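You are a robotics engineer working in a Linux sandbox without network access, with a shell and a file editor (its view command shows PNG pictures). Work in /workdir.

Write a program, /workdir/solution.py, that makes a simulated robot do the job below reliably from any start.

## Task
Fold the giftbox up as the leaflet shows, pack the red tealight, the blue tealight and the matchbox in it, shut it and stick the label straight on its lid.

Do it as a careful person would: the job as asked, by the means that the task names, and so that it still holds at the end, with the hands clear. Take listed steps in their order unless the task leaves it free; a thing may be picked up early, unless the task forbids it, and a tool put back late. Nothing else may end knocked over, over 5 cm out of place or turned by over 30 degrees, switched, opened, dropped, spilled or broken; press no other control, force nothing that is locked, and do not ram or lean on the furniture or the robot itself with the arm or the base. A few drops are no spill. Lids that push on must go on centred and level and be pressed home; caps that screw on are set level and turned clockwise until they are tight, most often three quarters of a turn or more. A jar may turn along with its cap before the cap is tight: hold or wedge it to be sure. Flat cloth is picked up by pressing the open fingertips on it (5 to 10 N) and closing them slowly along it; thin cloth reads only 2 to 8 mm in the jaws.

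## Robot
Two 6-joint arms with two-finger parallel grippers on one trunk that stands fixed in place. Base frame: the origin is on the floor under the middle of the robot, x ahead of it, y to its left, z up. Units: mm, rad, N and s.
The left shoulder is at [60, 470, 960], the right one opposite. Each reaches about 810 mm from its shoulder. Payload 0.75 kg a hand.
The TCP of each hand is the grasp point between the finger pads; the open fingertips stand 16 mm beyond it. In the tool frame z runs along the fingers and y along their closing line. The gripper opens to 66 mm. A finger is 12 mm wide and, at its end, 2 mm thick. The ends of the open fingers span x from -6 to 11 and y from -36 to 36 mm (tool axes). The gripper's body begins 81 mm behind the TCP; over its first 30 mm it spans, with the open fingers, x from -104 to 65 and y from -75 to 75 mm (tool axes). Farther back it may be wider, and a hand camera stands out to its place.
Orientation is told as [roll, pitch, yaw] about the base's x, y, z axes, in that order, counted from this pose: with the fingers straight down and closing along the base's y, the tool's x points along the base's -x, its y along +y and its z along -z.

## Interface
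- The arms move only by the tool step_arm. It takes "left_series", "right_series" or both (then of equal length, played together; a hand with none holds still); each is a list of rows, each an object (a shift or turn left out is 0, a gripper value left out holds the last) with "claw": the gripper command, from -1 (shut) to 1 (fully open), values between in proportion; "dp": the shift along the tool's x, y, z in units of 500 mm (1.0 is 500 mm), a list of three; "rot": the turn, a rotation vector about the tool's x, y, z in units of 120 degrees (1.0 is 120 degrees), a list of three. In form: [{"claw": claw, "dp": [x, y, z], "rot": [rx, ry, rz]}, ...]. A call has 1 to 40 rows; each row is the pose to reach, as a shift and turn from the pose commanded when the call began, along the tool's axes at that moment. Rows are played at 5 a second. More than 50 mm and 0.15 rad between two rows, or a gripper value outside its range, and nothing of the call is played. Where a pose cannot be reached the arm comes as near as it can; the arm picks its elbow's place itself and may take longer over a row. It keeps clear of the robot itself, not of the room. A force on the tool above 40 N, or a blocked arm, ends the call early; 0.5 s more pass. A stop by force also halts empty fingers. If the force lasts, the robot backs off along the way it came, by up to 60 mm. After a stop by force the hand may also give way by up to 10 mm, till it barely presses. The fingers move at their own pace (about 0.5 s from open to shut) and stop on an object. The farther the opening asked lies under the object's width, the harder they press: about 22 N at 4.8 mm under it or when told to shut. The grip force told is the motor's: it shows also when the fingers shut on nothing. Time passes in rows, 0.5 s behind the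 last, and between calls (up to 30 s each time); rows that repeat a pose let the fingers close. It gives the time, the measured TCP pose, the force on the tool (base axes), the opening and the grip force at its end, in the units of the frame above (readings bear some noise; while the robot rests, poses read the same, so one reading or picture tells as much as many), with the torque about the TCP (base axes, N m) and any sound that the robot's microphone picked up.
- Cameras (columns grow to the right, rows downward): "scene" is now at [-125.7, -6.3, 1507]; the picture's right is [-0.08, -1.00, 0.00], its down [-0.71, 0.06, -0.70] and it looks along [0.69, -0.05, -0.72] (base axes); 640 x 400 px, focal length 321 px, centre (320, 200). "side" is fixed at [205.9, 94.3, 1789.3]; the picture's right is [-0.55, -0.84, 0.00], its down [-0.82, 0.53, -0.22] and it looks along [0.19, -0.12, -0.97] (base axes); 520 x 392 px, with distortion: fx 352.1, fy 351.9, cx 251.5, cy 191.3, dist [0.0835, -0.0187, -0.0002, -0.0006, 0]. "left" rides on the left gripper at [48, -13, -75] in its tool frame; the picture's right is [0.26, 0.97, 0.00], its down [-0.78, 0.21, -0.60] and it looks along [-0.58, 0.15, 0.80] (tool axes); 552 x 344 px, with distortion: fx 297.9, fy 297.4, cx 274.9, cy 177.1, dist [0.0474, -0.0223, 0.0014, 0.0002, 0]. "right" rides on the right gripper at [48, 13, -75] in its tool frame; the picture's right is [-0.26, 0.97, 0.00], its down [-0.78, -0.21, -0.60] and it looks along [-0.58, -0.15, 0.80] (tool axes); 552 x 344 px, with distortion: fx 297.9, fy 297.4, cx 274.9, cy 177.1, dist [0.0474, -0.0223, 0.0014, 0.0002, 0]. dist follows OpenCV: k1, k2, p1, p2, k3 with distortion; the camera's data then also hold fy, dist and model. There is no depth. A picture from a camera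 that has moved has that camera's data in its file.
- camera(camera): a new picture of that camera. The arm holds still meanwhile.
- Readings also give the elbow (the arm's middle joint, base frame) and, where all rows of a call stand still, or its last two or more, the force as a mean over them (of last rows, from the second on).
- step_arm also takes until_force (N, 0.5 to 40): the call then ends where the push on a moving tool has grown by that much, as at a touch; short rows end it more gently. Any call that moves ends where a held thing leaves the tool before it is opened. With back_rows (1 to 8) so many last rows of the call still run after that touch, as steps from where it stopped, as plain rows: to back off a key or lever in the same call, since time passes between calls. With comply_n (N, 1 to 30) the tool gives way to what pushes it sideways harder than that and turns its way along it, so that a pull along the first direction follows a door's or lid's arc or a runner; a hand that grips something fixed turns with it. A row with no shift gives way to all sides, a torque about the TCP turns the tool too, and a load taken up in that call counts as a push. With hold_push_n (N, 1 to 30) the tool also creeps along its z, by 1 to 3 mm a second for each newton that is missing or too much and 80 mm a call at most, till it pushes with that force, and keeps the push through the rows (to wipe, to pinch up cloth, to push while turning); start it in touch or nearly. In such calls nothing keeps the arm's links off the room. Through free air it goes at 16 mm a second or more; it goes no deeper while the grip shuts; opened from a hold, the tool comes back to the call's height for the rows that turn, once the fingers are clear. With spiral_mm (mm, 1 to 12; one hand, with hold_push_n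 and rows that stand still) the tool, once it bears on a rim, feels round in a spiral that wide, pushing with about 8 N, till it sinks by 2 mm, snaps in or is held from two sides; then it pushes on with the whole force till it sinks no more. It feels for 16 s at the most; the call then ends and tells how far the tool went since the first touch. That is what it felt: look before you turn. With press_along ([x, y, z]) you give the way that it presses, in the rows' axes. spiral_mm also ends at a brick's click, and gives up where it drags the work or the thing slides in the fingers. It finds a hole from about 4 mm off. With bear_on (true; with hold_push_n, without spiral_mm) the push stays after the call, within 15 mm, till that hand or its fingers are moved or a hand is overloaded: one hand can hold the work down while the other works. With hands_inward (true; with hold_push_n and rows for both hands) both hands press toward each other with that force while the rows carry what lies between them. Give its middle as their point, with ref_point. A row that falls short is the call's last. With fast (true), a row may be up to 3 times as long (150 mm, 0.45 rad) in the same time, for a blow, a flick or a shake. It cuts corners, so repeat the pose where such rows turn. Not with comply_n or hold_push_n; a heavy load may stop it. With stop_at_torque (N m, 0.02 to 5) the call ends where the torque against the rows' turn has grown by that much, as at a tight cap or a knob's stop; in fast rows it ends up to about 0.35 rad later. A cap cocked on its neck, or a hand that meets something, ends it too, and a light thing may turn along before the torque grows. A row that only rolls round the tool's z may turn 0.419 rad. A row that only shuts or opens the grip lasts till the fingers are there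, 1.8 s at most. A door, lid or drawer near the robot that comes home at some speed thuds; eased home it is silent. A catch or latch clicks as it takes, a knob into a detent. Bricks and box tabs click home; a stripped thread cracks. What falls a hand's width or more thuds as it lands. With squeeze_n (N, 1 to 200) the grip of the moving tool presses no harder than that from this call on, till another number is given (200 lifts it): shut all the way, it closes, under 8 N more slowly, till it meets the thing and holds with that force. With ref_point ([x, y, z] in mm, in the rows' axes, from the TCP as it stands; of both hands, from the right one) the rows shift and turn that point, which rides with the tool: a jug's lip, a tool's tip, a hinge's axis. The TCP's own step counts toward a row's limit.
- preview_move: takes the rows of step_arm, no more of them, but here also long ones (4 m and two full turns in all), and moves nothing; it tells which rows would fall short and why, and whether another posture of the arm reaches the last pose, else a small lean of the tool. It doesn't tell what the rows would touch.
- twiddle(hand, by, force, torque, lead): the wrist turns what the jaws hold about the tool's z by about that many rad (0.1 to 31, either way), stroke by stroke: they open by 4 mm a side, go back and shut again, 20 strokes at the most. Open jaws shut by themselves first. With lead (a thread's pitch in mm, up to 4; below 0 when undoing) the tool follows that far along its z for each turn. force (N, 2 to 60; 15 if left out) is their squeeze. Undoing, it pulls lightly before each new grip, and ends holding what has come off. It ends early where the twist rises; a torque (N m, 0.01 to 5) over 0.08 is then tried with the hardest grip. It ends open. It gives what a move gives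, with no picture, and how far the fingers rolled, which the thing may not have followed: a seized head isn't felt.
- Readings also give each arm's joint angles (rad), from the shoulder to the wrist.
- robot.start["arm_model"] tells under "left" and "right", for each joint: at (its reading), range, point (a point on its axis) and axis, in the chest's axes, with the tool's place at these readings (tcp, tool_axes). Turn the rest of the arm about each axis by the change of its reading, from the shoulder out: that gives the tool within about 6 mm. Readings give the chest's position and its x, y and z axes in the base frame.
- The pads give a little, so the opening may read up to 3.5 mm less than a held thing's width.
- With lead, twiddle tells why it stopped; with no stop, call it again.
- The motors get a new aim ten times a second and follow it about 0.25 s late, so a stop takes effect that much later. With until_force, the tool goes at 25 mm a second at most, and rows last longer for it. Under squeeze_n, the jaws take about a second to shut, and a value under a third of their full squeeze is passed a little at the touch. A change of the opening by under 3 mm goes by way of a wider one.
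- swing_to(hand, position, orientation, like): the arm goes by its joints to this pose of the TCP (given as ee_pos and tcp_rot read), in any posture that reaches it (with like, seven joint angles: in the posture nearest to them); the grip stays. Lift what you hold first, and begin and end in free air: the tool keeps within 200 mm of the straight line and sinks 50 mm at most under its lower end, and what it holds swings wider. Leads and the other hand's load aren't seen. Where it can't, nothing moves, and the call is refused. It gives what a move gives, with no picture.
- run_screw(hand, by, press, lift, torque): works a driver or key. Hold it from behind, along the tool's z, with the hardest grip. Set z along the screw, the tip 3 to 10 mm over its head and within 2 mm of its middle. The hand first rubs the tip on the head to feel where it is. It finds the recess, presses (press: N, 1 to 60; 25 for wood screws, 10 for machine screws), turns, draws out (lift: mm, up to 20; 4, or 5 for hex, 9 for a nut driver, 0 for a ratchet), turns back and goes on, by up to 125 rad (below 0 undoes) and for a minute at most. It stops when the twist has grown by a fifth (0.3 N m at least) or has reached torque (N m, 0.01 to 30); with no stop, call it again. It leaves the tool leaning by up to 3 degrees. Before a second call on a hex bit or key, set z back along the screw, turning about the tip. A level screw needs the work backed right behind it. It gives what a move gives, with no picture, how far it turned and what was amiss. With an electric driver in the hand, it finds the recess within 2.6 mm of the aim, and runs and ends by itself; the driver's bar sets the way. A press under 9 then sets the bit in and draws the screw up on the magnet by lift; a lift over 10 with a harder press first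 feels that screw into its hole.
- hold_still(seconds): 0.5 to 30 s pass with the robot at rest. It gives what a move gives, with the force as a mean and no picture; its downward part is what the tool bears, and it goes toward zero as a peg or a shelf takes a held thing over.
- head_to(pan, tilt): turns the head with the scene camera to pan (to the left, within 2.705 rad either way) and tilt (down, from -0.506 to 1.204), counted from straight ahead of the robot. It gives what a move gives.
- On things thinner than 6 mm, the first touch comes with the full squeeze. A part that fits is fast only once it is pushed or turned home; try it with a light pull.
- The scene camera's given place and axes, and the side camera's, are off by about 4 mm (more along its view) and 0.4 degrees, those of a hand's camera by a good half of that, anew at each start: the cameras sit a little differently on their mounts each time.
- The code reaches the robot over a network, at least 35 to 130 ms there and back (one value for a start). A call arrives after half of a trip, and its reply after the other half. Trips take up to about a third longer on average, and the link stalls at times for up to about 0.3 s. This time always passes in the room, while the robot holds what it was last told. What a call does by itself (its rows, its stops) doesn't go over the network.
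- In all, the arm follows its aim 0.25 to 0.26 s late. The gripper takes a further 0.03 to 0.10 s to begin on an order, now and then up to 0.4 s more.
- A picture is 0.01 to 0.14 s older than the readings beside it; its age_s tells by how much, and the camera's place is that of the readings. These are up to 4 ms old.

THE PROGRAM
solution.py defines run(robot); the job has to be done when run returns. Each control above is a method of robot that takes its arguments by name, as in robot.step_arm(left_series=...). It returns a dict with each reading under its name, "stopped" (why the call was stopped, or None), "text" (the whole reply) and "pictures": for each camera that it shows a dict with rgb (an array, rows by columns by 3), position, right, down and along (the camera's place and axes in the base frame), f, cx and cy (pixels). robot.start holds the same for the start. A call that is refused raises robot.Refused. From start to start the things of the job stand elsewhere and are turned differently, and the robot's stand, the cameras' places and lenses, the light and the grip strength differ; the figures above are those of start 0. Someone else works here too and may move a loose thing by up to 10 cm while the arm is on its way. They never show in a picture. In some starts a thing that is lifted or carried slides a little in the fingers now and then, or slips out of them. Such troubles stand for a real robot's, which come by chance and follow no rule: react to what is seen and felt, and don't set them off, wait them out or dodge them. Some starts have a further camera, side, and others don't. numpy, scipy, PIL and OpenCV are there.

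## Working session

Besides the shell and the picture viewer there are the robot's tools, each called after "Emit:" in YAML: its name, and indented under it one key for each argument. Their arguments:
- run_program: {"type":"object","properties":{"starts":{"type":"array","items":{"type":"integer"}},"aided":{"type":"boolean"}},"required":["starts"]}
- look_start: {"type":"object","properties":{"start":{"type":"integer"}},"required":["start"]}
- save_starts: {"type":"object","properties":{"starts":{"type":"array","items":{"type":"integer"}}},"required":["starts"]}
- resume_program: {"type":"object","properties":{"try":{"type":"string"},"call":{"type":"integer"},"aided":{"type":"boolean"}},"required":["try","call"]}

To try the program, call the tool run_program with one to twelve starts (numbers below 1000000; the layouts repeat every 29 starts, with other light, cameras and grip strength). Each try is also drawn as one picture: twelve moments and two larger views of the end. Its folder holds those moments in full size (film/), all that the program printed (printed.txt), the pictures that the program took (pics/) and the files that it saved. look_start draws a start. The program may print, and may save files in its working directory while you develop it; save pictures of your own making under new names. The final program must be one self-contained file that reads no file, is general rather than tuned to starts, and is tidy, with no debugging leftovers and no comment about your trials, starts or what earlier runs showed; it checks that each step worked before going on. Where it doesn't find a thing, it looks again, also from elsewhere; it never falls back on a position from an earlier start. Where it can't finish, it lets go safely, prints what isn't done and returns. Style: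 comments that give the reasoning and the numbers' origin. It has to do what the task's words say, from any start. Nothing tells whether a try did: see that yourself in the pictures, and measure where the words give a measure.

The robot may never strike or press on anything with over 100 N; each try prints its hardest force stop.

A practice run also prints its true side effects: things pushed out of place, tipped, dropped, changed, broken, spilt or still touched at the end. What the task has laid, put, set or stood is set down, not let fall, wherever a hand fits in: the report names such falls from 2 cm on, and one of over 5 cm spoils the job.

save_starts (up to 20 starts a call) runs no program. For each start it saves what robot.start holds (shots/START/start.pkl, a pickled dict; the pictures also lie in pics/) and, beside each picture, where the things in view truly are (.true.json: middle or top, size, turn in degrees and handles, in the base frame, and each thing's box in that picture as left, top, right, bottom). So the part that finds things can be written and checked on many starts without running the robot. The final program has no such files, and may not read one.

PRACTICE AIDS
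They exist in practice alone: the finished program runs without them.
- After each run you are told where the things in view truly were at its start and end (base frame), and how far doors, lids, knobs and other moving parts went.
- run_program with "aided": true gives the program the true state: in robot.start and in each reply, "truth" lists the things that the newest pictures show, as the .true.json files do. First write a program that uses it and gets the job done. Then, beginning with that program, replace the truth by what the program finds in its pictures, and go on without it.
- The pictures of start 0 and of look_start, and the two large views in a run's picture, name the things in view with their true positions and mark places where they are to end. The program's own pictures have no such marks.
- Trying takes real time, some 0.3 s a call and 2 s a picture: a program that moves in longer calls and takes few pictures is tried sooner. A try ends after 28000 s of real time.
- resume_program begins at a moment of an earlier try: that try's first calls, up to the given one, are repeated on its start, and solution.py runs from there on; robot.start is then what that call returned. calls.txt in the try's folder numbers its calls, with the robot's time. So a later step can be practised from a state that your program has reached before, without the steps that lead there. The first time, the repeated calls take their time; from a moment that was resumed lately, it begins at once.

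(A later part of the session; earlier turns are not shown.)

Emit:
run_program:
  starts: [0,7,6,11,3,4,13,15,21,22,26,27]
  aided: true

```text
start 0: the program ran to its end; ended at 427 s after 218 calls; force stops 0; side effects: none; picture: runs/100_start0/film.png
truly, at the start (base frame, mm): giftbox middle [510.0, -13.0, 749.0], turned 98.0 degrees; red tealight middle [577.0, 289.0, 759.0], turned -107.0 degrees; giftbox inside top [506.0, -13.0, 750.0], turned 98.0 degrees; blue tealight middle [284.0, 236.0, 759.0], turned 162.0 degrees; matchbox middle [451.0, 372.0, 756.0], turned -134.0 degrees; label middle [443.0, -305.0, 823.0], turned -90.0 degrees; giftbox tuck flap middle [309.0, -41.0, 749.0], turned to -0.0 degrees (shut 90.0, open 0.0); giftbox lid middle [373.0, -32.0, 749.0], turned to -0.0 degrees (shut 90.0, open 0.0); giftbox right inner wall middle [484.0, 176.0, 749.0], turned to -0.0 degrees (shut 90.0, open 0.0); giftbox right wall top middle [487.0, 151.0, 749.0], turned to -0.0 degrees (shut 90.0, open 0.0); giftbox right back ear middle [425.0, 109.0, 749.0], turned to 0.0 degrees (shut 90.0, open 0.0); giftbox right lid wing middle [355.0, 91.0, 749.0], turned to 0.0 degrees (shut 90.0, open 0.0); giftbox right outer wall middle [491.0, 125.0, 749.0], turned to 0.0 degrees (shut 90.0, open 0.0); giftbox back wall middle [441.0, -22.0, 749.0], turned to -0.0 degrees (shut 90.0, open 0.0); giftbox left lid wing middle [389.0, -155.0, 749.0], turned to 0.0 degrees (shut 90.0, open 0.0); green project board middle [454.0, 0.0, 744.0], turned -90.0 degrees
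truly, at the end (base frame, mm): giftbox middle [302.0, -112.0, 749.0], turned 178.0 degrees; red tealight middle [576.0, 323.0, 759.0], turned -107.0 degrees; giftbox inside top [302.0, -116.0, 750.0], turned 178.0 degrees; blue tealight middle [327.0, 430.0, 751.0], turned 162.0 degrees; matchbox middle [451.0, 372.0, 756.0], turned -134.0 degrees; label middle [443.0, -305.0, 823.0], turned -90.0 degrees; giftbox tuck flap middle [295.0, -316.0, 749.0], turned to 0.0 degrees (shut 90.0, open 0.0); giftbox lid middle [298.0, -250.0, 749.0], turned to 0.0 degrees (shut 90.0, open 0.0); label feeder middle [495.0, -305.0, 785.0], turned -90.0 degrees; giftbox left lid wing middle [422.0, -256.0, 749.0], turned to 0.0 degrees (shut 90.0, open 0.0); giftbox back wall middle [300.0, -182.0, 749.0], turned to 0.2 degrees (shut 90.0, open 0.0); giftbox right lid wing middle [173.0, -248.0, 749.0], turned to 0.0 degrees (shut 90.0, open 0.0); giftbox left back ear middle [433.0, -184.0, 749.0], turned to 0.1 degrees (shut 90.0, open 0.0); giftbox right back ear middle [167.0, -176.0, 749.0], turned to 0.1 degrees (shut 90.0, open 0.0); giftbox left outer wall middle [441.0, -117.0, 749.0], turned to 0.1 degrees (shut 90.0, open 0.0); giftbox left wall top middle [467.0, -118.0, 749.0], turned to 0.1 degrees (shut 90.0, open 0.0)
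truly, parts that move: giftbox tuck flap turns from 90 (shut) to 0 (open) degrees: -0 at the start, -0 to -0 on the way, 0 at the end; giftbox lid turns from 90 (shut) to 0 (open) degrees: -0 at the start, -0 to 0.1 on the way, 0 at the end; giftbox right inner wall turns from 90 (shut) to 0 (open) degrees: -0 at the start, -0.3 to -0 on the way, -0.3 at the end; giftbox right wall top turns from 90 (shut) to 0 (open) degrees: -0 at the start, -1.2 to -0 on the way, -1.1 at the end; giftbox right back ear turns from 90 (shut) to 0 (open) degrees: 0 at the start, 0 to 0.1 on the way, 0.1 at the end; giftbox right lid wing turns from 90 (shut) to 0 (open) degrees: 0 at the start, 0 to 0 on the way, 0 at the end; giftbox right outer wall turns from 90 (shut) to 0 (open) degrees: 0 at the start, -0.4 to 0 on the way, -0.4 at the end; giftbox back wall turns from 90 (shut) to 0 (open) degrees: -0 at the start, -0.1 to 0.2 on the way, 0.2 at the end
127 MISHAP turn_blank out of reach t246 | Rfear -3, box off [29.1 51.7 16. ] t0
147 MISHAP turn_blank out of reach t287 | box off [11.  15.6  5. ] t1
166 MISHAP turn_blank out of reach t325 | box off [9.9 9.3 4. ] t0
184 MISHAP turn_blank out of reach t362 | 
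205 MISHAP turn_blank out of reach t401 | 
UNDONE laying out the blank, raising the walls, folding the ears in, folding the side walls, packing, shutting the box, labelling (the blank could not be turned round) 218
n 218 robot 427 cpu 45 real 508

start 7: the program ran to its end; ended at 1330 s after 631 calls; force stops 0; side effects: none; picture: runs/100_start7/film.png
truly, at the start (base frame, mm): giftbox middle [289.0, -100.0, 749.0], turned -90.0 degrees; red tealight middle [470.0, 275.0, 759.0], turned 33.0 degrees; giftbox inside top [293.0, -100.0, 750.0], turned -90.0 degrees; blue tealight middle [495.0, 113.0, 759.0], turned 59.0 degrees; matchbox middle [407.0, 113.0, 756.0], turned -24.0 degrees; label middle [343.0, -405.0, 823.0], turned -90.0 degrees; giftbox right back ear middle [357.0, -233.0, 749.0], turned to 0.0 degrees (shut 90.0, open 0.0); giftbox right outer wall middle [289.0, -239.0, 749.0], turned to 0.0 degrees (shut 90.0, open 0.0); giftbox right lid wing middle [428.0, -224.0, 749.0], turned to 0.0 degrees (shut 90.0, open 0.0); giftbox right wall top middle [289.0, -265.0, 749.0], turned to -0.0 degrees (shut 90.0, open 0.0); giftbox right inner wall middle [289.0, -290.0, 749.0], turned to -0.0 degrees (shut 90.0, open 0.0); giftbox back wall middle [359.0, -100.0, 749.0], turned to -0.0 degrees (shut 90.0, open 0.0); green project board middle [354.0, -100.0, 744.0], turned -90.0 degrees; giftbox lid middle [427.0, -100.0, 749.0], turned to -0.0 degrees (shut 90.0, open 0.0); giftbox right front ear middle [221.0, -233.0, 749.0], turned to -0.0 degrees (shut 90.0, open 0.0); label feeder middle [395.0, -405.0, 785.0], turned -90.0 degrees
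truly, at the end (base frame, mm): giftbox middle [381.0, -6.0, 749.0], turned -92.0 degrees; red tealight middle [385.0, 49.0, 761.0], turned 16.0 degrees; giftbox inside top [385.0, -6.0, 750.0], turned -92.0 degrees; blue tealight middle [381.0, -63.0, 761.0], turned 48.0 degrees; matchbox middle [387.0, -7.0, 758.0], turned -6.0 degrees; label middle [384.0, -25.0, 795.0], turned -90.0 degrees; label feeder middle [397.0, -404.0, 785.0], turned -90.0 degrees; giftbox left wall top middle [385.0, 108.0, 796.0], turned to 90.7 degrees (shut 90.0, open 0.0); giftbox left front ear middle [356.0, 109.0, 772.0], turned to 89.3 degrees (shut 90.0, open 0.0); giftbox left outer wall middle [385.0, 110.0, 773.0], turned to 89.4 degrees (shut 90.0, open 0.0); giftbox right wall top middle [378.0, -119.0, 796.0], turned to 91.1 degrees (shut 90.0, open 0.0); giftbox left inner wall middle [385.0, 105.0, 773.0], turned to 88.4 degrees (shut 90.0, open 0.0); giftbox left lid wing middle [384.0, 100.0, 777.0], turned to 98.3 degrees (shut 90.0, open 0.0); giftbox left back ear middle [411.0, 107.0, 770.0], turned to 89.4 degrees (shut 90.0, open 0.0); giftbox right outer wall middle [378.0, -122.0, 773.0], turned to 89.4 degrees (shut 90.0, open 0.0); giftbox right front ear middle [349.0, -118.0, 772.0], turned to 89.3 degrees (shut 90.0, open 0.0)
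truly, parts that move: giftbox right back ear turns from 90 (shut) to 0 (open) degrees: 0 at the start, -27.6 to 145.3 on the way, 89.4 at the end; giftbox right outer wall turns from 90 (shut) to 0 (open) degrees: 0 at the start, 0 to 90.5 on the way, 89.4 at the end; giftbox right lid wing turns from 90 (shut) to 0 (open) degrees: 0 at the start, 0 to 162.6 on the way, 95.6 at the end; giftbox right wall top turns from 90 (shut) to 0 (open) degrees: -0 at the start, -0.7 to 98.9 on the way, 91.1 at the end; giftbox right inner wall turns from 90 (shut) to 0 (open) degrees: -0 at the start, -0 to 106.2 on the way, 88 at the end; giftbox back wall turns from 90 (shut) to 0 (open) degrees: -0 at the start, -0.2 to 92.2 on the way, 91.5 at the end; giftbox lid turns from 90 (shut) to 0 (open) degrees: -0 at the start, -2.4 to 91.2 on the way, 91.1 at the end; giftbox right front ear turns from 90 (shut) to 0 (open) degrees: -0 at the start, -25.8 to 145.6 on the way, 89.3 at the end
70 FAR unseen blu 0.51 d[ 32.1 -29.4   0. ] tilt 0 t109 | 
70 MISHAP set_aside the blue tealight has moved t109 | 
DONE 631
n 631 robot 1330 cpu 72 real 2079

start 6: the program ran to its end; ended at 1307 s after 615 calls; force stops 0; side effects: none; picture: runs/100_start6/film.png
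truly, at the start (base frame, mm): giftbox middle [289.0, 0.0, 749.0], turned -90.0 degrees; red tealight middle [374.0, 352.0, 759.0], turned 93.0 degrees; giftbox inside top [293.0, 0.0, 750.0], turned -90.0 degrees; blue tealight middle [518.0, 350.0, 759.0], turned -97.0 degrees; matchbox middle [477.0, 219.0, 756.0], turned 118.0 degrees; label middle [343.0, -305.0, 823.0], turned -90.0 degrees; giftbox left inner wall middle [289.0, 190.0, 749.0], turned to -0.0 degrees (shut 90.0, open 0.0); giftbox left wall top middle [289.0, 165.0, 749.0], turned to -0.0 degrees (shut 90.0, open 0.0); giftbox left back ear middle [357.0, 133.0, 749.0], turned to 0.0 degrees (shut 90.0, open 0.0); giftbox left outer wall middle [289.0, 139.0, 749.0], turned to 0.0 degrees (shut 90.0, open 0.0); giftbox left lid wing middle [428.0, 124.0, 749.0], turned to 0.0 degrees (shut 90.0, open 0.0); giftbox front wall middle [220.0, 0.0, 749.0], turned to 0.0 degrees (shut 90.0, open 0.0); giftbox left front ear middle [221.0, 133.0, 749.0], turned to -0.0 degrees (shut 90.0, open 0.0); giftbox back wall middle [359.0, 0.0, 749.0], turned to -0.0 degrees (shut 90.0, open 0.0); green project board middle [354.0, 0.0, 744.0], turned -90.0 degrees; giftbox right outer wall middle [289.0, -139.0, 749.0], turned to 0.0 degrees (shut 90.0, open 0.0)
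truly, at the end (base frame, mm): giftbox middle [371.0, 72.0, 749.0], turned -88.0 degrees; red tealight middle [374.0, 128.0, 761.0], turned 34.0 degrees; blue tealight middle [377.0, 16.0, 761.0], turned -125.0 degrees; matchbox middle [379.0, 75.0, 758.0], turned 1.0 degrees; label middle [373.0, 54.0, 802.0], turned -90.0 degrees; label feeder middle [396.0, -305.0, 785.0], turned -90.0 degrees; giftbox left wall top middle [367.0, 186.0, 796.0], turned to 90.3 degrees (shut 90.0, open 0.0); giftbox left front ear middle [337.0, 184.0, 773.0], turned to 89.3 degrees (shut 90.0, open 0.0); giftbox left lid wing middle [364.0, 176.0, 784.0], turned to 100.1 degrees (shut 90.0, open 0.0); giftbox left outer wall middle [367.0, 188.0, 773.0], turned to 89.4 degrees (shut 90.0, open 0.0); giftbox left inner wall middle [367.0, 183.0, 773.0], turned to 88.8 degrees (shut 90.0, open 0.0); giftbox left back ear middle [393.0, 186.0, 770.0], turned to 89.4 degrees (shut 90.0, open 0.0); giftbox lid middle [371.0, 72.0, 801.0], turned to 82.5 degrees (shut 90.0, open 0.0); giftbox tuck flap middle [326.0, 70.0, 784.0], turned to 94.2 degrees (shut 90.0, open 0.0); giftbox front wall middle [322.0, 70.0, 772.0], turned to 83.2 degrees (shut 90.0, open 0.0); giftbox right wall top middle [375.0, -42.0, 796.0], turned to 92.8 degrees (shut 90.0, open 0.0)
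truly, parts that move: giftbox left inner wall turns from 90 (shut) to 0 (open) degrees: -0 at the start, -0 to 107.1 on the way, 88.8 at the end; giftbox left wall top turns from 90 (shut) to 0 (open) degrees: -0 at the start, -0 to 91.8 on the way, 90.3 at the end; giftbox left back ear turns from 90 (shut) to 0 (open) degrees: 0 at the start, -30.6 to 146.7 on the way, 89.4 at the end; giftbox left outer wall turns from 90 (shut) to 0 (open) degrees: 0 at the start, 0 to 90.5 on the way, 89.4 at the end; giftbox left lid wing turns from 90 (shut) to 0 (open) degrees: 0 at the start, -0.3 to 169.8 on the way, 100.1 at the end; giftbox front wall turns from 90 (shut) to 0 (open) degrees: 0 at the start, 0 to 152.5 on the way, 83.2 at the end; giftbox left front ear turns from 90 (shut) to 0 (open) degrees: -0 at the start, -41.1 to 152.3 on the way, 89.3 at the end; giftbox back wall turns from 90 (shut) to 0 (open) degrees: -0 at the start, -0.7 to 153.1 on the way, 91.6 at the end
DONE 615
n 615 robot 1307 cpu 76 real 2109

start 11: the program ran to its end; ended at 1353 s after 618 calls; force stops 0; side effects: none; picture: runs/100_start11/film.png
truly, at the start (base frame, mm): giftbox middle [335.0, -98.0, 749.0], turned -90.0 degrees; red tealight middle [311.0, 211.0, 759.0], turned -174.0 degrees; giftbox inside top [339.0, -98.0, 750.0], turned -90.0 degrees; blue tealight middle [426.0, 208.0, 759.0], turned 7.0 degrees; matchbox middle [305.0, 282.0, 756.0], turned 179.0 degrees; label middle [391.0, -403.0, 823.0], turned -90.0 degrees; giftbox left inner wall middle [334.0, 93.0, 749.0], turned to -0.0 degrees (shut 90.0, open 0.0); giftbox left wall top middle [334.0, 67.0, 749.0], turned to -0.0 degrees (shut 90.0, open 0.0); giftbox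 left outer wall middle [334.0, 42.0, 749.0], turned to 0.0 degrees (shut 90.0, open 0.0); giftbox left front ear middle [266.0, 34.0, 749.0], turned to -0.0 degrees (shut 90.0, open 0.0); giftbox left back ear middle [402.0, 35.0, 749.0], turned to 0.0 degrees (shut 90.0, open 0.0); giftbox left lid wing middle [473.0, 27.0, 749.0], turned to 0.0 degrees (shut 90.0, open 0.0); giftbox front wall middle [266.0, -98.0, 749.0], turned to 0.0 degrees (shut 90.0, open 0.0); giftbox back wall middle [404.0, -97.0, 749.0], turned to -0.0 degrees (shut 90.0, open 0.0); green project board middle [400.0, -97.0, 744.0], turned -90.0 degrees; giftbox right outer wall middle [336.0, -237.0, 749.0], turned to 0.0 degrees (shut 90.0, open 0.0)
truly, at the end (base frame, mm): giftbox middle [392.0, -6.0, 749.0], turned -89.0 degrees; red tealight middle [395.0, 51.0, 761.0], turned 111.0 degrees; giftbox inside top [396.0, -6.0, 750.0], turned -89.0 degrees; matchbox middle [398.0, -3.0, 758.0], turned -1.0 degrees; label middle [394.0, -24.0, 795.0], turned -90.0 degrees; label feeder middle [445.0, -401.0, 785.0], turned -90.0 degrees; giftbox right wall top middle [394.0, -120.0, 796.0], turned to 88.8 degrees (shut 90.0, open 0.0); giftbox left wall top middle [391.0, 108.0, 796.0], turned to 88.4 degrees (shut 90.0, open 0.0); giftbox right front ear middle [364.0, -120.0, 773.0], turned to 89.3 degrees (shut 90.0, open 0.0); giftbox right outer wall middle [394.0, -122.0, 773.0], turned to 89.4 degrees (shut 90.0, open 0.0); giftbox left front ear middle [362.0, 107.0, 773.0], turned to 89.3 degrees (shut 90.0, open 0.0); giftbox left outer wall middle [391.0, 110.0, 773.0], turned to 89.4 degrees (shut 90.0, open 0.0); giftbox right inner wall middle [394.0, -117.0, 773.0],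 turned to 90.3 degrees (shut 90.0, open 0.0); giftbox right lid wing middle [393.0, -110.0, 777.0], turned to 100.2 degrees (shut 90.0, open 0.0); giftbox left inner wall middle [391.0, 105.0, 773.0], turned to 90.7 degrees (shut 90.0, open 0.0); giftbox left lid wing middle [390.0, 99.0, 777.0], turned to 97.9 degrees (shut 90.0, open 0.0)
truly, parts that move: giftbox left inner wall turns from 90 (shut) to 0 (open) degrees: -0 at the start, -0 to 108.6 on the way, 90.7 at the end; giftbox left wall top turns from 90 (shut) to 0 (open) degrees: -0 at the start, -0 to 98.9 on the way, 88.4 at the end; giftbox left outer wall turns from 90 (shut) to 0 (open) degrees: 0 at the start, 0 to 90.5 on the way, 89.4 at the end; giftbox left front ear turns from 90 (shut) to 0 (open) degrees: -0 at the start, -26.6 to 148.5 on the way, 89.3 at the end; giftbox left back ear turns from 90 (shut) to 0 (open) degrees: 0 at the start, -27.9 to 144.1 on the way, 89.4 at the end; giftbox left lid wing turns from 90 (shut) to 0 (open) degrees: 0 at the start, 0 to 167.7 on the way, 97.9 at the end; giftbox front wall turns from 90 (shut) to 0 (open) degrees: 0 at the start, 0 to 148.3 on the way, 82.8 at the end; giftbox back wall turns from 90 (shut) to 0 (open) degrees: -0 at the start, -0.1 to 146.9 on the way, 91.6 at the end
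DONE 618
n 618 robot 1353 cpu 69 real 2077

start 3: the program ran to its end; ended at 1350 s after 608 calls; force stops 0; side effects: none; picture: runs/100_start3/film.png
truly, at the start (base frame, mm): giftbox middle [334.0, -14.0, 749.0], turned -90.0 degrees; red tealight middle [433.0, 294.0, 759.0], turned 1.0 degrees; giftbox inside top [338.0, -14.0, 750.0], turned -90.0 degrees; blue tealight middle [519.0, 302.0, 759.0], turned -27.0 degrees; matchbox middle [436.0, 209.0, 756.0], turned -111.0 degrees; label middle [387.0, -319.0, 823.0], turned -90.0 degrees; giftbox right outer wall middle [334.0, -154.0, 749.0], turned to 0.0 degrees (shut 90.0, open 0.0); giftbox right wall top middle [334.0, -179.0, 749.0], turned to -0.0 degrees (shut 90.0, open 0.0); giftbox right back ear middle [401.0, -147.0, 749.0], turned to 0.0 degrees (shut 90.0, open 0.0); giftbox right front ear middle [266.0, -147.0, 749.0], turned to -0.0 degrees (shut 90.0, open 0.0); giftbox right inner wall middle [333.0, -205.0, 749.0], turned to -0.0 degrees (shut 90.0, open 0.0); giftbox back wall middle [403.0, -14.0, 749.0], turned to -0.0 degrees (shut 90.0, open 0.0); giftbox front wall middle [265.0, -14.0, 749.0], turned to 0.0 degrees (shut 90.0, open 0.0); green project board middle [399.0, -14.0, 744.0], turned -90.0 degrees; giftbox right lid wing middle [473.0, -139.0, 749.0], turned to 0.0 degrees (shut 90.0, open 0.0); giftbox lid middle [472.0, -14.0, 749.0], turned to -0.0 degrees (shut 90.0, open 0.0)
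truly, at the end (base frame, mm): giftbox middle [394.0, 73.0, 749.0], turned -89.0 degrees; red tealight middle [396.0, 130.0, 761.0], turned -41.0 degrees; giftbox inside top [398.0, 73.0, 750.0], turned -89.0 degrees; blue tealight middle [397.0, 17.0, 761.0], turned -41.0 degrees; matchbox middle [395.0, 76.0, 758.0], turned 178.0 degrees; label middle [395.0, 54.0, 795.0], turned -87.0 degrees; label feeder middle [441.0, -318.0, 785.0], turned -90.0 degrees; giftbox left wall top middle [391.0, 186.0, 796.0], turned to 88.4 degrees (shut 90.0, open 0.0); giftbox left front ear middle [362.0, 185.0, 773.0], turned to 89.3 degrees (shut 90.0, open 0.0); giftbox left outer wall middle [391.0, 189.0, 773.0], turned to 89.4 degrees (shut 90.0, open 0.0); giftbox left inner wall middle [391.0, 183.0, 773.0], turned to 90.7 degrees (shut 90.0, open 0.0); giftbox left lid wing middle [391.0, 177.0, 777.0], turned to 99.0 degrees (shut 90.0, open 0.0); giftbox left back ear middle [417.0, 187.0, 770.0], turned to 89.4 degrees (shut 90.0, open 0.0); giftbox lid middle [394.0, 73.0, 794.0], turned to 91.2 degrees (shut 90.0, open 0.0); giftbox front wall middle [345.0, 71.0, 772.0], turned to 84.1 degrees (shut 90.0, open 0.0); giftbox tuck flap middle [349.0, 71.0, 771.0], turned to 88.1 degrees (shut 90.0, open 0.0)
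truly, parts that move: giftbox right outer wall turns from 90 (shut) to 0 (open) degrees: 0 at the start, -0.1 to 90.5 on the way, 89.4 at the end; giftbox right wall top turns from 90 (shut) to 0 (open) degrees: -0 at the start, -0.7 to 97.1 on the way, 94 at the end; giftbox right back ear turns from 90 (shut) to 0 (open) degrees: 0 at the start, -30 to 140.5 on the way, 90 at the end; giftbox right front ear turns from 90 (shut) to 0 (open) degrees: -0 at the start, -28.6 to 147.2 on the way, 89.3 at the end; giftbox right inner wall turns from 90 (shut) to 0 (open) degrees: -0 at the start, -0 to 105.9 on the way, 85.1 at the end; giftbox back wall turns from 90 (shut) to 0 (open) degrees: -0 at the start, -0.2 to 153 on the way, 91.4 at the end; giftbox front wall turns from 90 (shut) to 0 (open) degrees: 0 at the start, 0 to 150 on the way, 84.1 at the end; giftbox right lid wing turns from 90 (shut) to 0 (open) degrees: 0 at the start, 0 to 165.8 on the way, 99.2 at the end
DONE 608
n 608 robot 1350 cpu 74 real 2207

start 4: the program ran to its end; ended at 1318 s after 616 calls; force stops 0; side effects: none; picture: runs/100_start4/film.png
truly, at the start (base frame, mm): giftbox middle [339.0, -50.0, 749.0], turned -90.0 degrees; red tealight middle [524.0, 319.0, 759.0], turned 113.0 degrees; giftbox inside top [343.0, -50.0, 750.0], turned -90.0 degrees; blue tealight middle [434.0, 207.0, 759.0], turned -144.0 degrees; matchbox middle [553.0, 144.0, 756.0], turned -83.0 degrees; label middle [393.0, -355.0, 823.0], turned -90.0 degrees; giftbox right outer wall middle [339.0, -189.0, 749.0], turned to 0.0 degrees (shut 90.0, open 0.0); giftbox right front ear middle [271.0, -183.0, 749.0], turned to -0.0 degrees (shut 90.0, open 0.0); giftbox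 right wall top middle [339.0, -215.0, 749.0], turned to -0.0 degrees (shut 90.0, open 0.0); giftbox right back ear middle [407.0, -183.0, 749.0], turned to 0.0 degrees (shut 90.0, open 0.0); giftbox right inner wall middle [339.0, -240.0, 749.0], turned to -0.0 degrees (shut 90.0, open 0.0); giftbox front wall middle [270.0, -50.0, 749.0], turned to 0.0 degrees (shut 90.0, open 0.0); giftbox left inner wall middle [339.0, 140.0, 749.0], turned to -0.0 degrees (shut 90.0, open 0.0); giftbox left wall top middle [339.0, 115.0, 749.0], turned to -0.0 degrees (shut 90.0, open 0.0); giftbox left outer wall middle [339.0, 89.0, 749.0], turned to 0.0 degrees (shut 90.0, open 0.0); giftbox left front ear middle [271.0, 83.0, 749.0], turned to -0.0 degrees (shut 90.0, open 0.0)
truly, at the end (base frame, mm): giftbox middle [389.0, 31.0, 749.0], turned -86.0 degrees; red tealight middle [391.0, 88.0, 761.0], turned 87.0 degrees; giftbox inside top [393.0, 31.0, 750.0], turned -86.0 degrees; matchbox middle [395.0, 35.0, 758.0], turned -174.0 degrees; label middle [391.0, 13.0, 795.0], turned -87.0 degrees; label feeder middle [446.0, -354.0, 785.0], turned -90.0 degrees; giftbox left wall top middle [381.0, 144.0, 796.0], turned to 87.8 degrees (shut 90.0, open 0.0); giftbox left outer wall middle [381.0, 146.0, 773.0], turned to 89.4 degrees (shut 90.0, open 0.0); giftbox left front ear middle [352.0, 142.0, 773.0], turned to 89.3 degrees (shut 90.0, open 0.0); giftbox left inner wall middle [382.0, 141.0, 773.0], turned to 91.3 degrees (shut 90.0, open 0.0); giftbox left lid wing middle [381.0, 135.0, 777.0], turned to 100.1 degrees (shut 90.0, open 0.0); giftbox left back ear middle [407.0, 146.0, 770.0], turned to 89.4 degrees (shut 90.0, open 0.0); giftbox right wall top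 middle [398.0, -83.0, 796.0], turned to 90.2 degrees (shut 90.0, open 0.0); giftbox right front ear middle [368.0, -85.0, 773.0], turned to 89.3 degrees (shut 90.0, open 0.0); giftbox right outer wall middle [398.0, -85.0, 773.0], turned to 89.4 degrees (shut 90.0, open 0.0); giftbox right inner wall middle [397.0, -80.0, 773.0], turned to 88.9 degrees (shut 90.0, open 0.0)
truly, parts that move: giftbox right outer wall turns from 90 (shut) to 0 (open) degrees: 0 at the start, -0.1 to 90.5 on the way, 89.4 at the end; giftbox right front ear turns from 90 (shut) to 0 (open) degrees: -0 at the start, -27.7 to 147.7 on the way, 89.3 at the end; giftbox right wall top turns from 90 (shut) to 0 (open) degrees: -0 at the start, -0.7 to 91.3 on the way, 90.2 at the end; giftbox right back ear turns from 90 (shut) to 0 (open) degrees: 0 at the start, -29.9 to 145.1 on the way, 90 at the end; giftbox right inner wall turns from 90 (shut) to 0 (open) degrees: -0 at the start, -0 to 106.1 on the way, 88.9 at the end; giftbox front wall turns from 90 (shut) to 0 (open) degrees: 0 at the start, 0 to 149.8 on the way, 83.1 at the end; giftbox left inner wall turns from 90 (shut) to 0 (open) degrees: -0 at the start, -0 to 109.1 on the way, 91.3 at the end; giftbox left wall top turns from 90 (shut) to 0 (open) degrees: -0 at the start, -0 to 88.8 on the way, 87.8 at the end
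DONE 616
n 616 robot 1318 cpu 72 real 2079

start 13: the program ran to its end; ended at 1408 s after 670 calls; force stops 0; side effects: none; picture: runs/100_start13/film.png
truly, at the start (base frame, mm): giftbox middle [386.0, -19.0, 749.0], turned -90.0 degrees; red tealight middle [321.0, 325.0, 759.0], turned -3.0 degrees; giftbox inside top [390.0, -19.0, 750.0], turned -90.0 degrees; blue tealight middle [585.0, 296.0, 759.0], turned 100.0 degrees; matchbox middle [468.0, 309.0, 756.0], turned -104.0 degrees; label middle [441.0, -324.0, 823.0], turned -90.0 degrees; giftbox front wall middle [317.0, -19.0, 749.0], turned to 0.0 degrees (shut 90.0, open 0.0); giftbox right front ear middle [319.0, -152.0, 749.0], turned to -0.0 degrees (shut 90.0, open 0.0); giftbox right outer wall middle [387.0, -159.0, 749.0], turned to 0.0 degrees (shut 90.0, open 0.0); giftbox left inner wall middle [386.0, 171.0, 749.0], turned to -0.0 degrees (shut 90.0, open 0.0); giftbox right wall top middle [387.0, -185.0, 749.0], turned to -0.0 degrees (shut 90.0, open 0.0); giftbox left wall top middle [386.0, 146.0, 749.0], turned to -0.0 degrees (shut 90.0, open 0.0); giftbox right inner wall middle [387.0, -210.0, 749.0], turned to -0.0 degrees (shut 90.0, open 0.0); giftbox left outer wall middle [386.0, 120.0, 749.0], turned to 0.0 degrees (shut 90.0, open 0.0); giftbox back wall middle [456.0, -19.0, 749.0], turned to -0.0 degrees (shut 90.0, open 0.0); giftbox right back ear middle [454.0, -152.0, 749.0], turned to 0.0 degrees (shut 90.0, open 0.0)
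truly, at the end (base frame, mm): giftbox middle [403.0, 57.0, 749.0], turned -85.0 degrees; red tealight middle [400.0, 114.0, 761.0], turned -90.0 degrees; giftbox inside top [407.0, 58.0, 750.0], turned -85.0 degrees; blue tealight middle [411.0, 1.0, 761.0], turned 88.0 degrees; matchbox middle [407.0, 59.0, 758.0], turned 6.0 degrees; label middle [405.0, 42.0, 795.0], turned -87.0 degrees; label feeder middle [495.0, -322.0, 785.0], turned -90.0 degrees; giftbox left wall top middle [393.0, 171.0, 796.0], turned to 87.8 degrees (shut 90.0, open 0.0); giftbox left front ear middle [365.0, 168.0, 773.0], turned to 89.3 degrees (shut 90.0, open 0.0); giftbox left outer wall middle [393.0, 173.0, 773.0], turned to 89.4 degrees (shut 90.0, open 0.0); giftbox left inner wall middle [394.0, 168.0, 773.0], turned to 91.3 degrees (shut 90.0, open 0.0); giftbox left lid wing middle [393.0, 162.0, 777.0], turned to 99.1 degrees (shut 90.0, open 0.0); giftbox left back ear middle [419.0, 173.0, 770.0], turned to 89.4 degrees (shut 90.0, open 0.0); giftbox lid middle [403.0, 57.0, 794.0], turned to 91.3 degrees (shut 90.0, open 0.0); giftbox right wall top middle [413.0, -56.0, 796.0], turned to 93.8 degrees (shut 90.0, open 0.0); giftbox front wall middle [355.0, 53.0, 772.0], turned to 84.1 degrees (shut 90.0, open 0.0)
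truly, parts that move: giftbox front wall turns from 90 (shut) to 0 (open) degrees: 0 at the start, 0 to 149.1 on the way, 84.1 at the end; giftbox right front ear turns from 90 (shut) to 0 (open) degrees: -0 at the start, -27.7 to 149 on the way, 89.3 at the end; giftbox right outer wall turns from 90 (shut) to 0 (open) degrees: 0 at the start, -0.1 to 90.5 on the way, 89.4 at the end; giftbox left inner wall turns from 90 (shut) to 0 (open) degrees: -0 at the start, -0 to 109.2 on the way, 91.3 at the end; giftbox right wall top turns from 90 (shut) to 0 (open) degrees: -0 at the start, -0.7 to 98.7 on the way, 93.8 at the end; giftbox left wall top turns from 90 (shut) to 0 (open) degrees: -0 at the start, -0 to 98.5 on the way, 87.8 at the end; giftbox right inner wall turns from 90 (shut) to 0 (open) degrees: -0 at the start, -0 to 103.5 on the way, 85.3 at the end; giftbox left outer wall turns from 90 (shut) to 0 (open) degrees: 0 at the start, -2.4 to 90.5 on the way, 89.4 at the end
155 RETRY break_wall -1 [17] t266 | 
627 FAR tuck 81/96 t1327 | lid 80, tuck 96
DONE 670
n 670 robot 1408 cpu 73 real 2286

start 15: the program ran to its end; ended at 1331 s after 613 calls; force stops 0; side effects: none; picture: runs/100_start15/film.png
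truly, at the start (base frame, mm): giftbox middle [385.0, -52.0, 749.0], turned -90.0 degrees; red tealight middle [376.0, 310.0, 759.0], turned 15.0 degrees; giftbox inside top [389.0, -52.0, 750.0], turned -90.0 degrees; blue tealight middle [589.0, 276.0, 759.0], turned 165.0 degrees; matchbox middle [457.0, 235.0, 756.0], turned -146.0 degrees; label middle [441.0, -356.0, 823.0], turned -90.0 degrees; giftbox right front ear middle [318.0, -185.0, 749.0], turned to -0.0 degrees (shut 90.0, open 0.0); giftbox front wall middle [316.0, -52.0, 749.0], turned to 0.0 degrees (shut 90.0, open 0.0); giftbox right outer wall middle [386.0, -191.0, 749.0], turned to 0.0 degrees (shut 90.0, open 0.0); giftbox right wall top middle [386.0, -217.0, 749.0], turned to -0.0 degrees (shut 90.0, open 0.0); giftbox left inner wall middle [383.0, 139.0, 749.0], turned to -0.0 degrees (shut 90.0, open 0.0); giftbox right inner wall middle [386.0, -242.0, 749.0], turned to -0.0 degrees (shut 90.0, open 0.0); giftbox left wall top middle [384.0, 114.0, 749.0], turned to -0.0 degrees (shut 90.0, open 0.0); giftbox right back ear middle [454.0, -184.0, 749.0], turned to 0.0 degrees (shut 90.0, open 0.0); giftbox back wall middle [455.0, -51.0, 749.0], turned to -0.0 degrees (shut 90.0, open 0.0); giftbox left outer wall middle [384.0, 88.0, 749.0], turned to 0.0 degrees (shut 90.0, open 0.0)
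truly, at the end (base frame, mm): giftbox middle [391.0, 33.0, 749.0], turned -86.0 degrees; red tealight middle [390.0, 90.0, 761.0], turned -55.0 degrees; giftbox inside top [395.0, 33.0, 750.0], turned -86.0 degrees; blue tealight middle [398.0, -26.0, 761.0], turned 133.0 degrees; matchbox middle [395.0, 31.0, 758.0], turned -177.0 degrees; label middle [393.0, 14.0, 795.0], turned -88.0 degrees; label feeder middle [495.0, -355.0, 785.0], turned -90.0 degrees; giftbox left wall top middle [384.0, 146.0, 796.0], turned to 89.3 degrees (shut 90.0, open 0.0); giftbox left front ear middle [354.0, 144.0, 773.0], turned to 89.3 degrees (shut 90.0, open 0.0); giftbox left outer wall middle [384.0, 148.0, 773.0], turned to 89.4 degrees (shut 90.0, open 0.0); giftbox left inner wall middle [384.0, 143.0, 773.0], turned to 89.8 degrees (shut 90.0, open 0.0); giftbox left lid wing middle [384.0, 137.0, 777.0], turned to 99.9 degrees (shut 90.0, open 0.0); giftbox left back ear middle [410.0, 148.0, 770.0], turned to 89.4 degrees (shut 90.0, open 0.0); giftbox right wall top middle [399.0, -81.0, 796.0], turned to 88.7 degrees (shut 90.0, open 0.0); giftbox right front ear middle [370.0, -83.0, 773.0], turned to 89.3 degrees (shut 90.0, open 0.0); giftbox right outer wall middle [399.0, -83.0, 773.0], turned to 89.4 degrees (shut 90.0, open 0.0)
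truly, parts that move: giftbox right front ear turns from 90 (shut) to 0 (open) degrees: -0 at the start, -20.9 to 147.9 on the way, 89.3 at the end; giftbox front wall turns from 90 (shut) to 0 (open) degrees: 0 at the start, 0 to 146.3 on the way, 82.8 at the end; giftbox right outer wall turns from 90 (shut) to 0 (open) degrees: 0 at the start, 0 to 90.5 on the way, 89.4 at the end; giftbox right wall top turns from 90 (shut) to 0 (open) degrees: -0 at the start, -0.6 to 93.2 on the way, 88.7 at the end; giftbox left inner wall turns from 90 (shut) to 0 (open) degrees: -0 at the start, -0 to 104.3 on the way, 89.8 at the end; giftbox right inner wall turns from 90 (shut) to 0 (open) degrees: -0 at the start, -0 to 108.5 on the way, 90.4 at the end; giftbox left wall top turns from 90 (shut) to 0 (open) degrees: -0 at the start, -0 to 90 on the way, 89.3 at the end; giftbox right back ear turns from 90 (shut) to 0 (open) degrees: 0 at the start, -27.6 to 147 on the way, 90 at the end
577 FAR tuck 112/96 t1260 | 
DONE 613
n 613 robot 1331 cpu 73 real 2176

start 21: the program ran to its end; ended at 1353 s after 612 calls; force stops 0; side effects: none; picture: runs/100_start21/film.png
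truly, at the start (base frame, mm): giftbox middle [334.0, 14.0, 749.0], turned -90.0 degrees; red tealight middle [391.0, 395.0, 759.0], turned -107.0 degrees; giftbox inside top [338.0, 14.0, 750.0], turned -90.0 degrees; blue tealight middle [573.0, 325.0, 759.0], turned -154.0 degrees; matchbox middle [325.0, 277.0, 756.0], turned 98.0 degrees; label middle [388.0, -291.0, 823.0], turned -90.0 degrees; giftbox front wall middle [265.0, 14.0, 749.0], turned to 0.0 degrees (shut 90.0, open 0.0); giftbox right front ear middle [266.0, -119.0, 749.0], turned to -0.0 degrees (shut 90.0, open 0.0); giftbox back wall middle [404.0, 14.0, 749.0], turned to -0.0 degrees (shut 90.0, open 0.0); green project board middle [399.0, 14.0, 744.0], turned -90.0 degrees; giftbox right outer wall middle [334.0, -126.0, 749.0], turned to 0.0 degrees (shut 90.0, open 0.0); giftbox right wall top middle [334.0, -152.0, 749.0], turned to -0.0 degrees (shut 90.0, open 0.0); giftbox left front ear middle [266.0, 146.0, 749.0], turned to -0.0 degrees (shut 90.0, open 0.0); giftbox right back ear middle [402.0, -119.0, 749.0], turned to 0.0 degrees (shut 90.0, open 0.0); giftbox left outer wall middle [334.0, 153.0, 749.0], turned to 0.0 degrees (shut 90.0, open 0.0); giftbox right inner wall middle [334.0, -177.0, 749.0], turned to -0.0 degrees (shut 90.0, open 0.0)
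truly, at the end (base frame, mm): giftbox middle [382.0, 84.0, 749.0], turned -87.0 degrees; red tealight middle [384.0, 142.0, 761.0], turned -165.0 degrees; giftbox inside top [386.0, 84.0, 750.0], turned -87.0 degrees; blue tealight middle [388.0, 27.0, 761.0], turned -167.0 degrees; matchbox middle [388.0, 86.0, 758.0], turned 3.0 degrees; label middle [384.0, 64.0, 796.0], turned -90.0 degrees; label feeder middle [441.0, -290.0, 785.0], turned -90.0 degrees; giftbox left wall top middle [377.0, 197.0, 796.0], turned to 90.3 degrees (shut 90.0, open 0.0); giftbox left front ear middle [347.0, 196.0, 773.0], turned to 89.3 degrees (shut 90.0, open 0.0); giftbox left outer wall middle [377.0, 199.0, 773.0], turned to 89.4 degrees (shut 90.0, open 0.0); giftbox left inner wall middle [377.0, 194.0, 773.0], turned to 88.8 degrees (shut 90.0, open 0.0); giftbox left lid wing middle [376.0, 188.0, 777.0], turned to 98.7 degrees (shut 90.0, open 0.0); giftbox left back ear middle [403.0, 198.0, 770.0], turned to 89.4 degrees (shut 90.0, open 0.0); giftbox lid middle [382.0, 84.0, 794.0], turned to 91.1 degrees (shut 90.0, open 0.0); giftbox front wall middle [333.0, 81.0, 772.0], turned to 82.9 degrees (shut 90.0, open 0.0); giftbox tuck flap middle [337.0, 81.0, 771.0], turned to 88.2 degrees (shut 90.0, open 0.0)
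truly, parts that move: giftbox front wall turns from 90 (shut) to 0 (open) degrees: 0 at the start, 0 to 150.4 on the way, 82.9 at the end; giftbox right front ear turns from 90 (shut) to 0 (open) degrees: -0 at the start, -30.8 to 152.6 on the way, 89.4 at the end; giftbox back wall turns from 90 (shut) to 0 (open) degrees: -0 at the start, -0.1 to 151.4 on the way, 91.5 at the end; giftbox right outer wall turns from 90 (shut) to 0 (open) degrees: 0 at the start, -0.1 to 90.5 on the way, 89.4 at the end; giftbox right wall top turns from 90 (shut) to 0 (open) degrees: -0 at the start, -0.7 to 95.5 on the way, 88.8 at the end; giftbox left front ear turns from 90 (shut) to 0 (open) degrees: -0 at the start, -30.8 to 148.6 on the way, 89.3 at the end; giftbox right back ear turns from 90 (shut) to 0 (open) degrees: 0 at the start, -27.5 to 144.9 on the way, 89.4 at the end; giftbox left outer wall turns from 90 (shut) to 0 (open) degrees: 0 at the start, 0 to 90.5 on the way, 89.4 at the end
DONE 612
n 612 robot 1353 cpu 72 real 2196

start 22: the program ran to its end; ended at 1347 s after 629 calls; force stops 0; side effects: none; picture: runs/100_start22/film.png
truly, at the start (base frame, mm): giftbox middle [385.0, -64.0, 749.0], turned -90.0 degrees; red tealight middle [457.0, 284.0, 759.0], turned -111.0 degrees; giftbox inside top [389.0, -64.0, 750.0], turned -90.0 degrees; blue tealight middle [590.0, 286.0, 759.0], turned 112.0 degrees; matchbox middle [330.0, 255.0, 756.0], turned -147.0 degrees; label middle [438.0, -369.0, 823.0], turned -90.0 degrees; giftbox left inner wall middle [385.0, 127.0, 749.0], turned to -0.0 degrees (shut 90.0, open 0.0); giftbox left wall top middle [385.0, 102.0, 749.0], turned to -0.0 degrees (shut 90.0, open 0.0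); giftbox front wall middle [315.0, -63.0, 749.0], turned to 0.0 degrees (shut 90.0, open 0.0); giftbox left outer wall middle [385.0, 76.0, 749.0], turned to 0.0 degrees (shut 90.0, open 0.0); giftbox left front ear middle [317.0, 69.0, 749.0], turned to -0.0 degrees (shut 90.0, open 0.0); giftbox left back ear middle [453.0, 69.0, 749.0], turned to 0.0 degrees (shut 90.0, open 0.0); giftbox right front ear middle [317.0, -196.0, 749.0], turned to -0.0 degrees (shut 90.0, open 0.0); giftbox right outer wall middle [385.0, -203.0, 749.0], turned to 0.0 degrees (shut 90.0, open 0.0); giftbox right wall top middle [384.0, -229.0, 749.0], turned to -0.0 degrees (shut 90.0, open 0.0); giftbox back wall middle [454.0, -64.0, 749.0], turned to -0.0 degrees (shut 90.0, open 0.0)
truly, at the end (base frame, mm): giftbox middle [395.0, 16.0, 749.0], turned -87.0 degrees; giftbox inside top [399.0, 17.0, 750.0], turned -87.0 degrees; blue tealight middle [400.0, -39.0, 761.0], turned 84.0 degrees; matchbox middle [399.0, 20.0, 758.0], turned 4.0 degrees; label middle [397.0, -6.0, 795.0], turned -84.0 degrees; label feeder middle [492.0, -367.0, 785.0], turned -90.0 degrees; giftbox left wall top middle [389.0, 130.0, 796.0], turned to 90.2 degrees (shut 90.0, open 0.0); giftbox left front ear middle [360.0, 128.0, 773.0], turned to 89.3 degrees (shut 90.0, open 0.0); giftbox left outer wall middle [389.0, 132.0, 773.0], turned to 89.4 degrees (shut 90.0, open 0.0); giftbox left inner wall middle [390.0, 127.0, 773.0], turned to 88.9 degrees (shut 90.0, open 0.0); giftbox left lid wing middle [389.0, 121.0, 777.0], turned to 99.8 degrees (shut 90.0, open 0.0); giftbox left back ear middle [415.0, 131.0, 770.0], turned to 89.4 degrees (shut 90.0, open 0.0); giftbox right wall top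 middle [402.0, -97.0, 796.0], turned to 88.9 degrees (shut 90.0, open 0.0); giftbox right front ear middle [372.0, -99.0, 773.0], turned to 89.3 degrees (shut 90.0, open 0.0); giftbox right outer wall middle [402.0, -99.0, 773.0], turned to 89.4 degrees (shut 90.0, open 0.0); giftbox right inner wall middle [401.0, -94.0, 773.0], turned to 90.2 degrees (shut 90.0, open 0.0)
truly, parts that move: giftbox left inner wall turns from 90 (shut) to 0 (open) degrees: -0 at the start, -0 to 106 on the way, 88.9 at the end; giftbox left wall top turns from 90 (shut) to 0 (open) degrees: -0 at the start, -0 to 97.5 on the way, 90.2 at the end; giftbox front wall turns from 90 (shut) to 0 (open) degrees: 0 at the start, 0 to 147.3 on the way, 82.7 at the end; giftbox left outer wall turns from 90 (shut) to 0 (open) degrees: 0 at the start, 0 to 90.6 on the way, 89.4 at the end; giftbox left front ear turns from 90 (shut) to 0 (open) degrees: -0 at the start, -23.8 to 149 on the way, 89.3 at the end; giftbox left back ear turns from 90 (shut) to 0 (open) degrees: 0 at the start, -27.6 to 146.2 on the way, 89.4 at the end; giftbox right front ear turns from 90 (shut) to 0 (open) degrees: -0 at the start, -23.8 to 148.1 on the way, 89.3 at the end; giftbox right outer wall turns from 90 (shut) to 0 (open) degrees: 0 at the start, -0.3 to 90.5 on the way, 89.4 at the end
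DONE 629
n 629 robot 1346 cpu 72 real 2115

start 26: the program ran to its end; ended at 1305 s after 605 calls; force stops 0; side effects: none; picture: runs/100_start26/film.png
truly, at the start (base frame, mm): giftbox middle [382.0, 11.0, 749.0], turned -89.0 degrees; red tealight middle [515.0, 369.0, 759.0], turned 80.0 degrees; giftbox inside top [386.0, 11.0, 750.0], turned -89.0 degrees; blue tealight middle [530.0, 267.0, 759.0], turned -19.0 degrees; matchbox middle [339.0, 352.0, 756.0], turned 90.0 degrees; label middle [441.0, -293.0, 823.0], turned -89.0 degrees; giftbox right front ear middle [316.0, -122.0, 749.0], turned to -0.0 degrees (shut 90.0, open 0.0); giftbox right outer wall middle [384.0, -128.0, 749.0], turned to 0.0 degrees (shut 90.0, open 0.0); giftbox right wall top middle [385.0, -154.0, 749.0], turned to -0.0 degrees (shut 90.0, open 0.0); giftbox right inner wall middle [385.0, -179.0, 749.0], turned to -0.0 degrees (shut 90.0, open 0.0); giftbox right back ear middle [452.0, -120.0, 749.0], turned to 0.0 degrees (shut 90.0, open 0.0); giftbox front wall middle [313.0, 10.0, 749.0], turned to 0.0 degrees (shut 90.0, open 0.0); giftbox back wall middle [452.0, 13.0, 749.0], turned to -0.0 degrees (shut 90.0, open 0.0); green project board middle [447.0, 12.0, 744.0], turned -89.0 degrees; giftbox right lid wing middle [523.0, -111.0, 749.0], turned to 0.0 degrees (shut 90.0, open 0.0); label feeder middle [493.0, -292.0, 785.0], turned -89.0 degrees
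truly, at the end (base frame, mm): giftbox middle [393.0, 80.0, 749.0], turned -86.0 degrees; red tealight middle [391.0, 136.0, 761.0], turned 55.0 degrees; giftbox inside top [397.0, 80.0, 750.0], turned -86.0 degrees; blue tealight middle [398.0, 22.0, 761.0], turned -54.0 degrees; matchbox middle [397.0, 80.0, 758.0], turned 3.0 degrees; label middle [397.0, 63.0, 795.0], turned -89.0 degrees; giftbox left wall top middle [385.0, 193.0, 796.0], turned to 91.5 degrees (shut 90.0, open 0.0); label feeder middle [494.0, -291.0, 785.0], turned -89.0 degrees; giftbox left front ear middle [356.0, 191.0, 773.0], turned to 89.3 degrees (shut 90.0, open 0.0); giftbox left outer wall middle [385.0, 196.0, 773.0], turned to 89.4 degrees (shut 90.0, open 0.0); giftbox left inner wall middle [385.0, 190.0, 773.0], turned to 87.6 degrees (shut 90.0, open 0.0); giftbox left lid wing middle [385.0, 185.0, 777.0], turned to 97.9 degrees (shut 90.0, open 0.0); giftbox left back ear middle [411.0, 195.0, 770.0], turned to 89.4 degrees (shut 90.0, open 0.0); giftbox lid middle [393.0, 80.0, 794.0], turned to 91.0 degrees (shut 90.0, open 0.0); giftbox front wall middle [344.0, 76.0, 772.0], turned to 83.0 degrees (shut 90.0, open 0.0); giftbox tuck flap middle [348.0, 77.0, 771.0], turned to 88.3 degrees (shut 90.0, open 0.0)
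truly, parts that move: giftbox right front ear turns from 90 (shut) to 0 (open) degrees: -0 at the start, -35.7 to 146.2 on the way, 89.3 at the end; giftbox right outer wall turns from 90 (shut) to 0 (open) degrees: 0 at the start, -0.1 to 90.5 on the way, 89.4 at the end; giftbox right wall top turns from 90 (shut) to 0 (open) degrees: -0 at the start, -0.6 to 89.8 on the way, 89.6 at the end; giftbox right inner wall turns from 90 (shut) to 0 (open) degrees: -0 at the start, -0 to 104.2 on the way, 89.5 at the end; giftbox right back ear turns from 90 (shut) to 0 (open) degrees: 0 at the start, -36.6 to 144 on the way, 89.3 at the end; giftbox front wall turns from 90 (shut) to 0 (open) degrees: 0 at the start, 0 to 151.4 on the way, 83 at the end; giftbox back wall turns from 90 (shut) to 0 (open) degrees: -0 at the start, -0.3 to 154.4 on the way, 91.6 at the end; giftbox right lid wing turns from 90 (shut) to 0 (open) degrees: 0 at the start, 0 to 162.5 on the way, 97.2 at the end
571 FAR tuck 81/95 t1238 | 
DONE 605
n 605 robot 1305 cpu 72 real 2083

start 27: the program ran to its end; ended at 1279 s after 579 calls; force stops 0; side effects: none; picture: runs/100_start27/film.png
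truly, at the start (base frame, mm): giftbox middle [368.0, -37.0, 749.0], turned -90.0 degrees; red tealight middle [344.0, 298.0, 759.0], turned -2.0 degrees; giftbox inside top [372.0, -37.0, 750.0], turned -90.0 degrees; blue tealight middle [522.0, 195.0, 759.0], turned 119.0 degrees; matchbox middle [466.0, 296.0, 756.0], turned 59.0 degrees; label middle [443.0, -355.0, 823.0], turned -90.0 degrees; giftbox left inner wall middle [369.0, 153.0, 749.0], turned to -0.0 degrees (shut 90.0, open 0.0); giftbox left wall top middle [369.0, 128.0, 749.0], turned to -0.0 degrees (shut 90.0, open 0.0); giftbox right front ear middle [300.0, -170.0, 749.0], turned to -0.0 degrees (shut 90.0, open 0.0); giftbox right outer wall middle [368.0, -176.0, 749.0], turned to 0.0 degrees (shut 90.0, open 0.0); giftbox left outer wall middle [368.0, 102.0, 749.0], turned to 0.0 degrees (shut 90.0, open 0.0); giftbox right wall top middle [367.0, -202.0, 749.0], turned to -0.0 degrees (shut 90.0, open 0.0); giftbox right inner wall middle [367.0, -227.0, 749.0], turned to -0.0 degrees (shut 90.0, open 0.0); giftbox front wall middle [299.0, -37.0, 749.0], turned to 0.0 degrees (shut 90.0, open 0.0); giftbox left front ear middle [301.0, 96.0, 749.0], turned to -0.0 degrees (shut 90.0, open 0.0); giftbox left back ear middle [436.0, 96.0, 749.0], turned to 0.0 degrees (shut 90.0, open 0.0)
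truly, at the end (base frame, mm): giftbox middle [383.0, 26.0, 749.0], turned -87.0 degrees; red tealight middle [382.0, 82.0, 761.0], turned -73.0 degrees; giftbox inside top [387.0, 26.0, 750.0], turned -87.0 degrees; blue tealight middle [386.0, -31.0, 761.0], turned 103.0 degrees; matchbox middle [386.0, 26.0, 758.0], turned -178.0 degrees; label middle [384.0, 7.0, 795.0], turned -87.0 degrees; label feeder middle [497.0, -354.0, 785.0], turned -90.0 degrees; giftbox left wall top middle [377.0, 139.0, 796.0], turned to 92.5 degrees (shut 90.0, open 0.0); giftbox left front ear middle [348.0, 138.0, 773.0], turned to 89.3 degrees (shut 90.0, open 0.0); giftbox left outer wall middle [377.0, 142.0, 773.0], turned to 89.4 degrees (shut 90.0, open 0.0); giftbox left inner wall middle [377.0, 137.0, 773.0], turned to 86.6 degrees (shut 90.0, open 0.0); giftbox left lid wing middle [377.0, 130.0, 777.0], turned to 100.6 degrees (shut 90.0, open 0.0); giftbox left back ear middle [403.0, 141.0, 770.0], turned to 89.4 degrees (shut 90.0, open 0.0); giftbox right wall top middle [389.0, -88.0, 796.0], turned to 91.7 degrees (shut 90.0, open 0.0); giftbox right front ear middle [360.0, -89.0, 773.0], turned to 89.3 degrees (shut 90.0, open 0.0); giftbox right outer wall middle [389.0, -90.0, 773.0], turned to 89.4 degrees (shut 90.0, open 0.0)
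truly, parts that move: giftbox left inner wall turns from 90 (shut) to 0 (open) degrees: -0 at the start, -0 to 107.3 on the way, 86.6 at the end; giftbox left wall top turns from 90 (shut) to 0 (open) degrees: -0 at the start, -0 to 96.8 on the way, 92.5 at the end; giftbox right front ear turns from 90 (shut) to 0 (open) degrees: -0 at the start, -32.8 to 151.4 on the way, 89.3 at the end; giftbox right outer wall turns from 90 (shut) to 0 (open) degrees: 0 at the start, 0 to 90.5 on the way, 89.4 at the end; giftbox left outer wall turns from 90 (shut) to 0 (open) degrees: 0 at the start, 0 to 90.5 on the way, 89.4 at the end; giftbox right wall top turns from 90 (shut) to 0 (open) degrees: -0 at the start, -0.7 to 99.1 on the way, 91.7 at the end; giftbox right inner wall turns from 90 (shut) to 0 (open) degrees: -0 at the start, -0 to 107.9 on the way, 87.5 at the end; giftbox front wall turns from 90 (shut) to 0 (open) degrees: 0 at the start, 0 to 150.8 on the way, 83.3 at the end
DONE 579
n 579 robot 1279 cpu 70 real 2041
```

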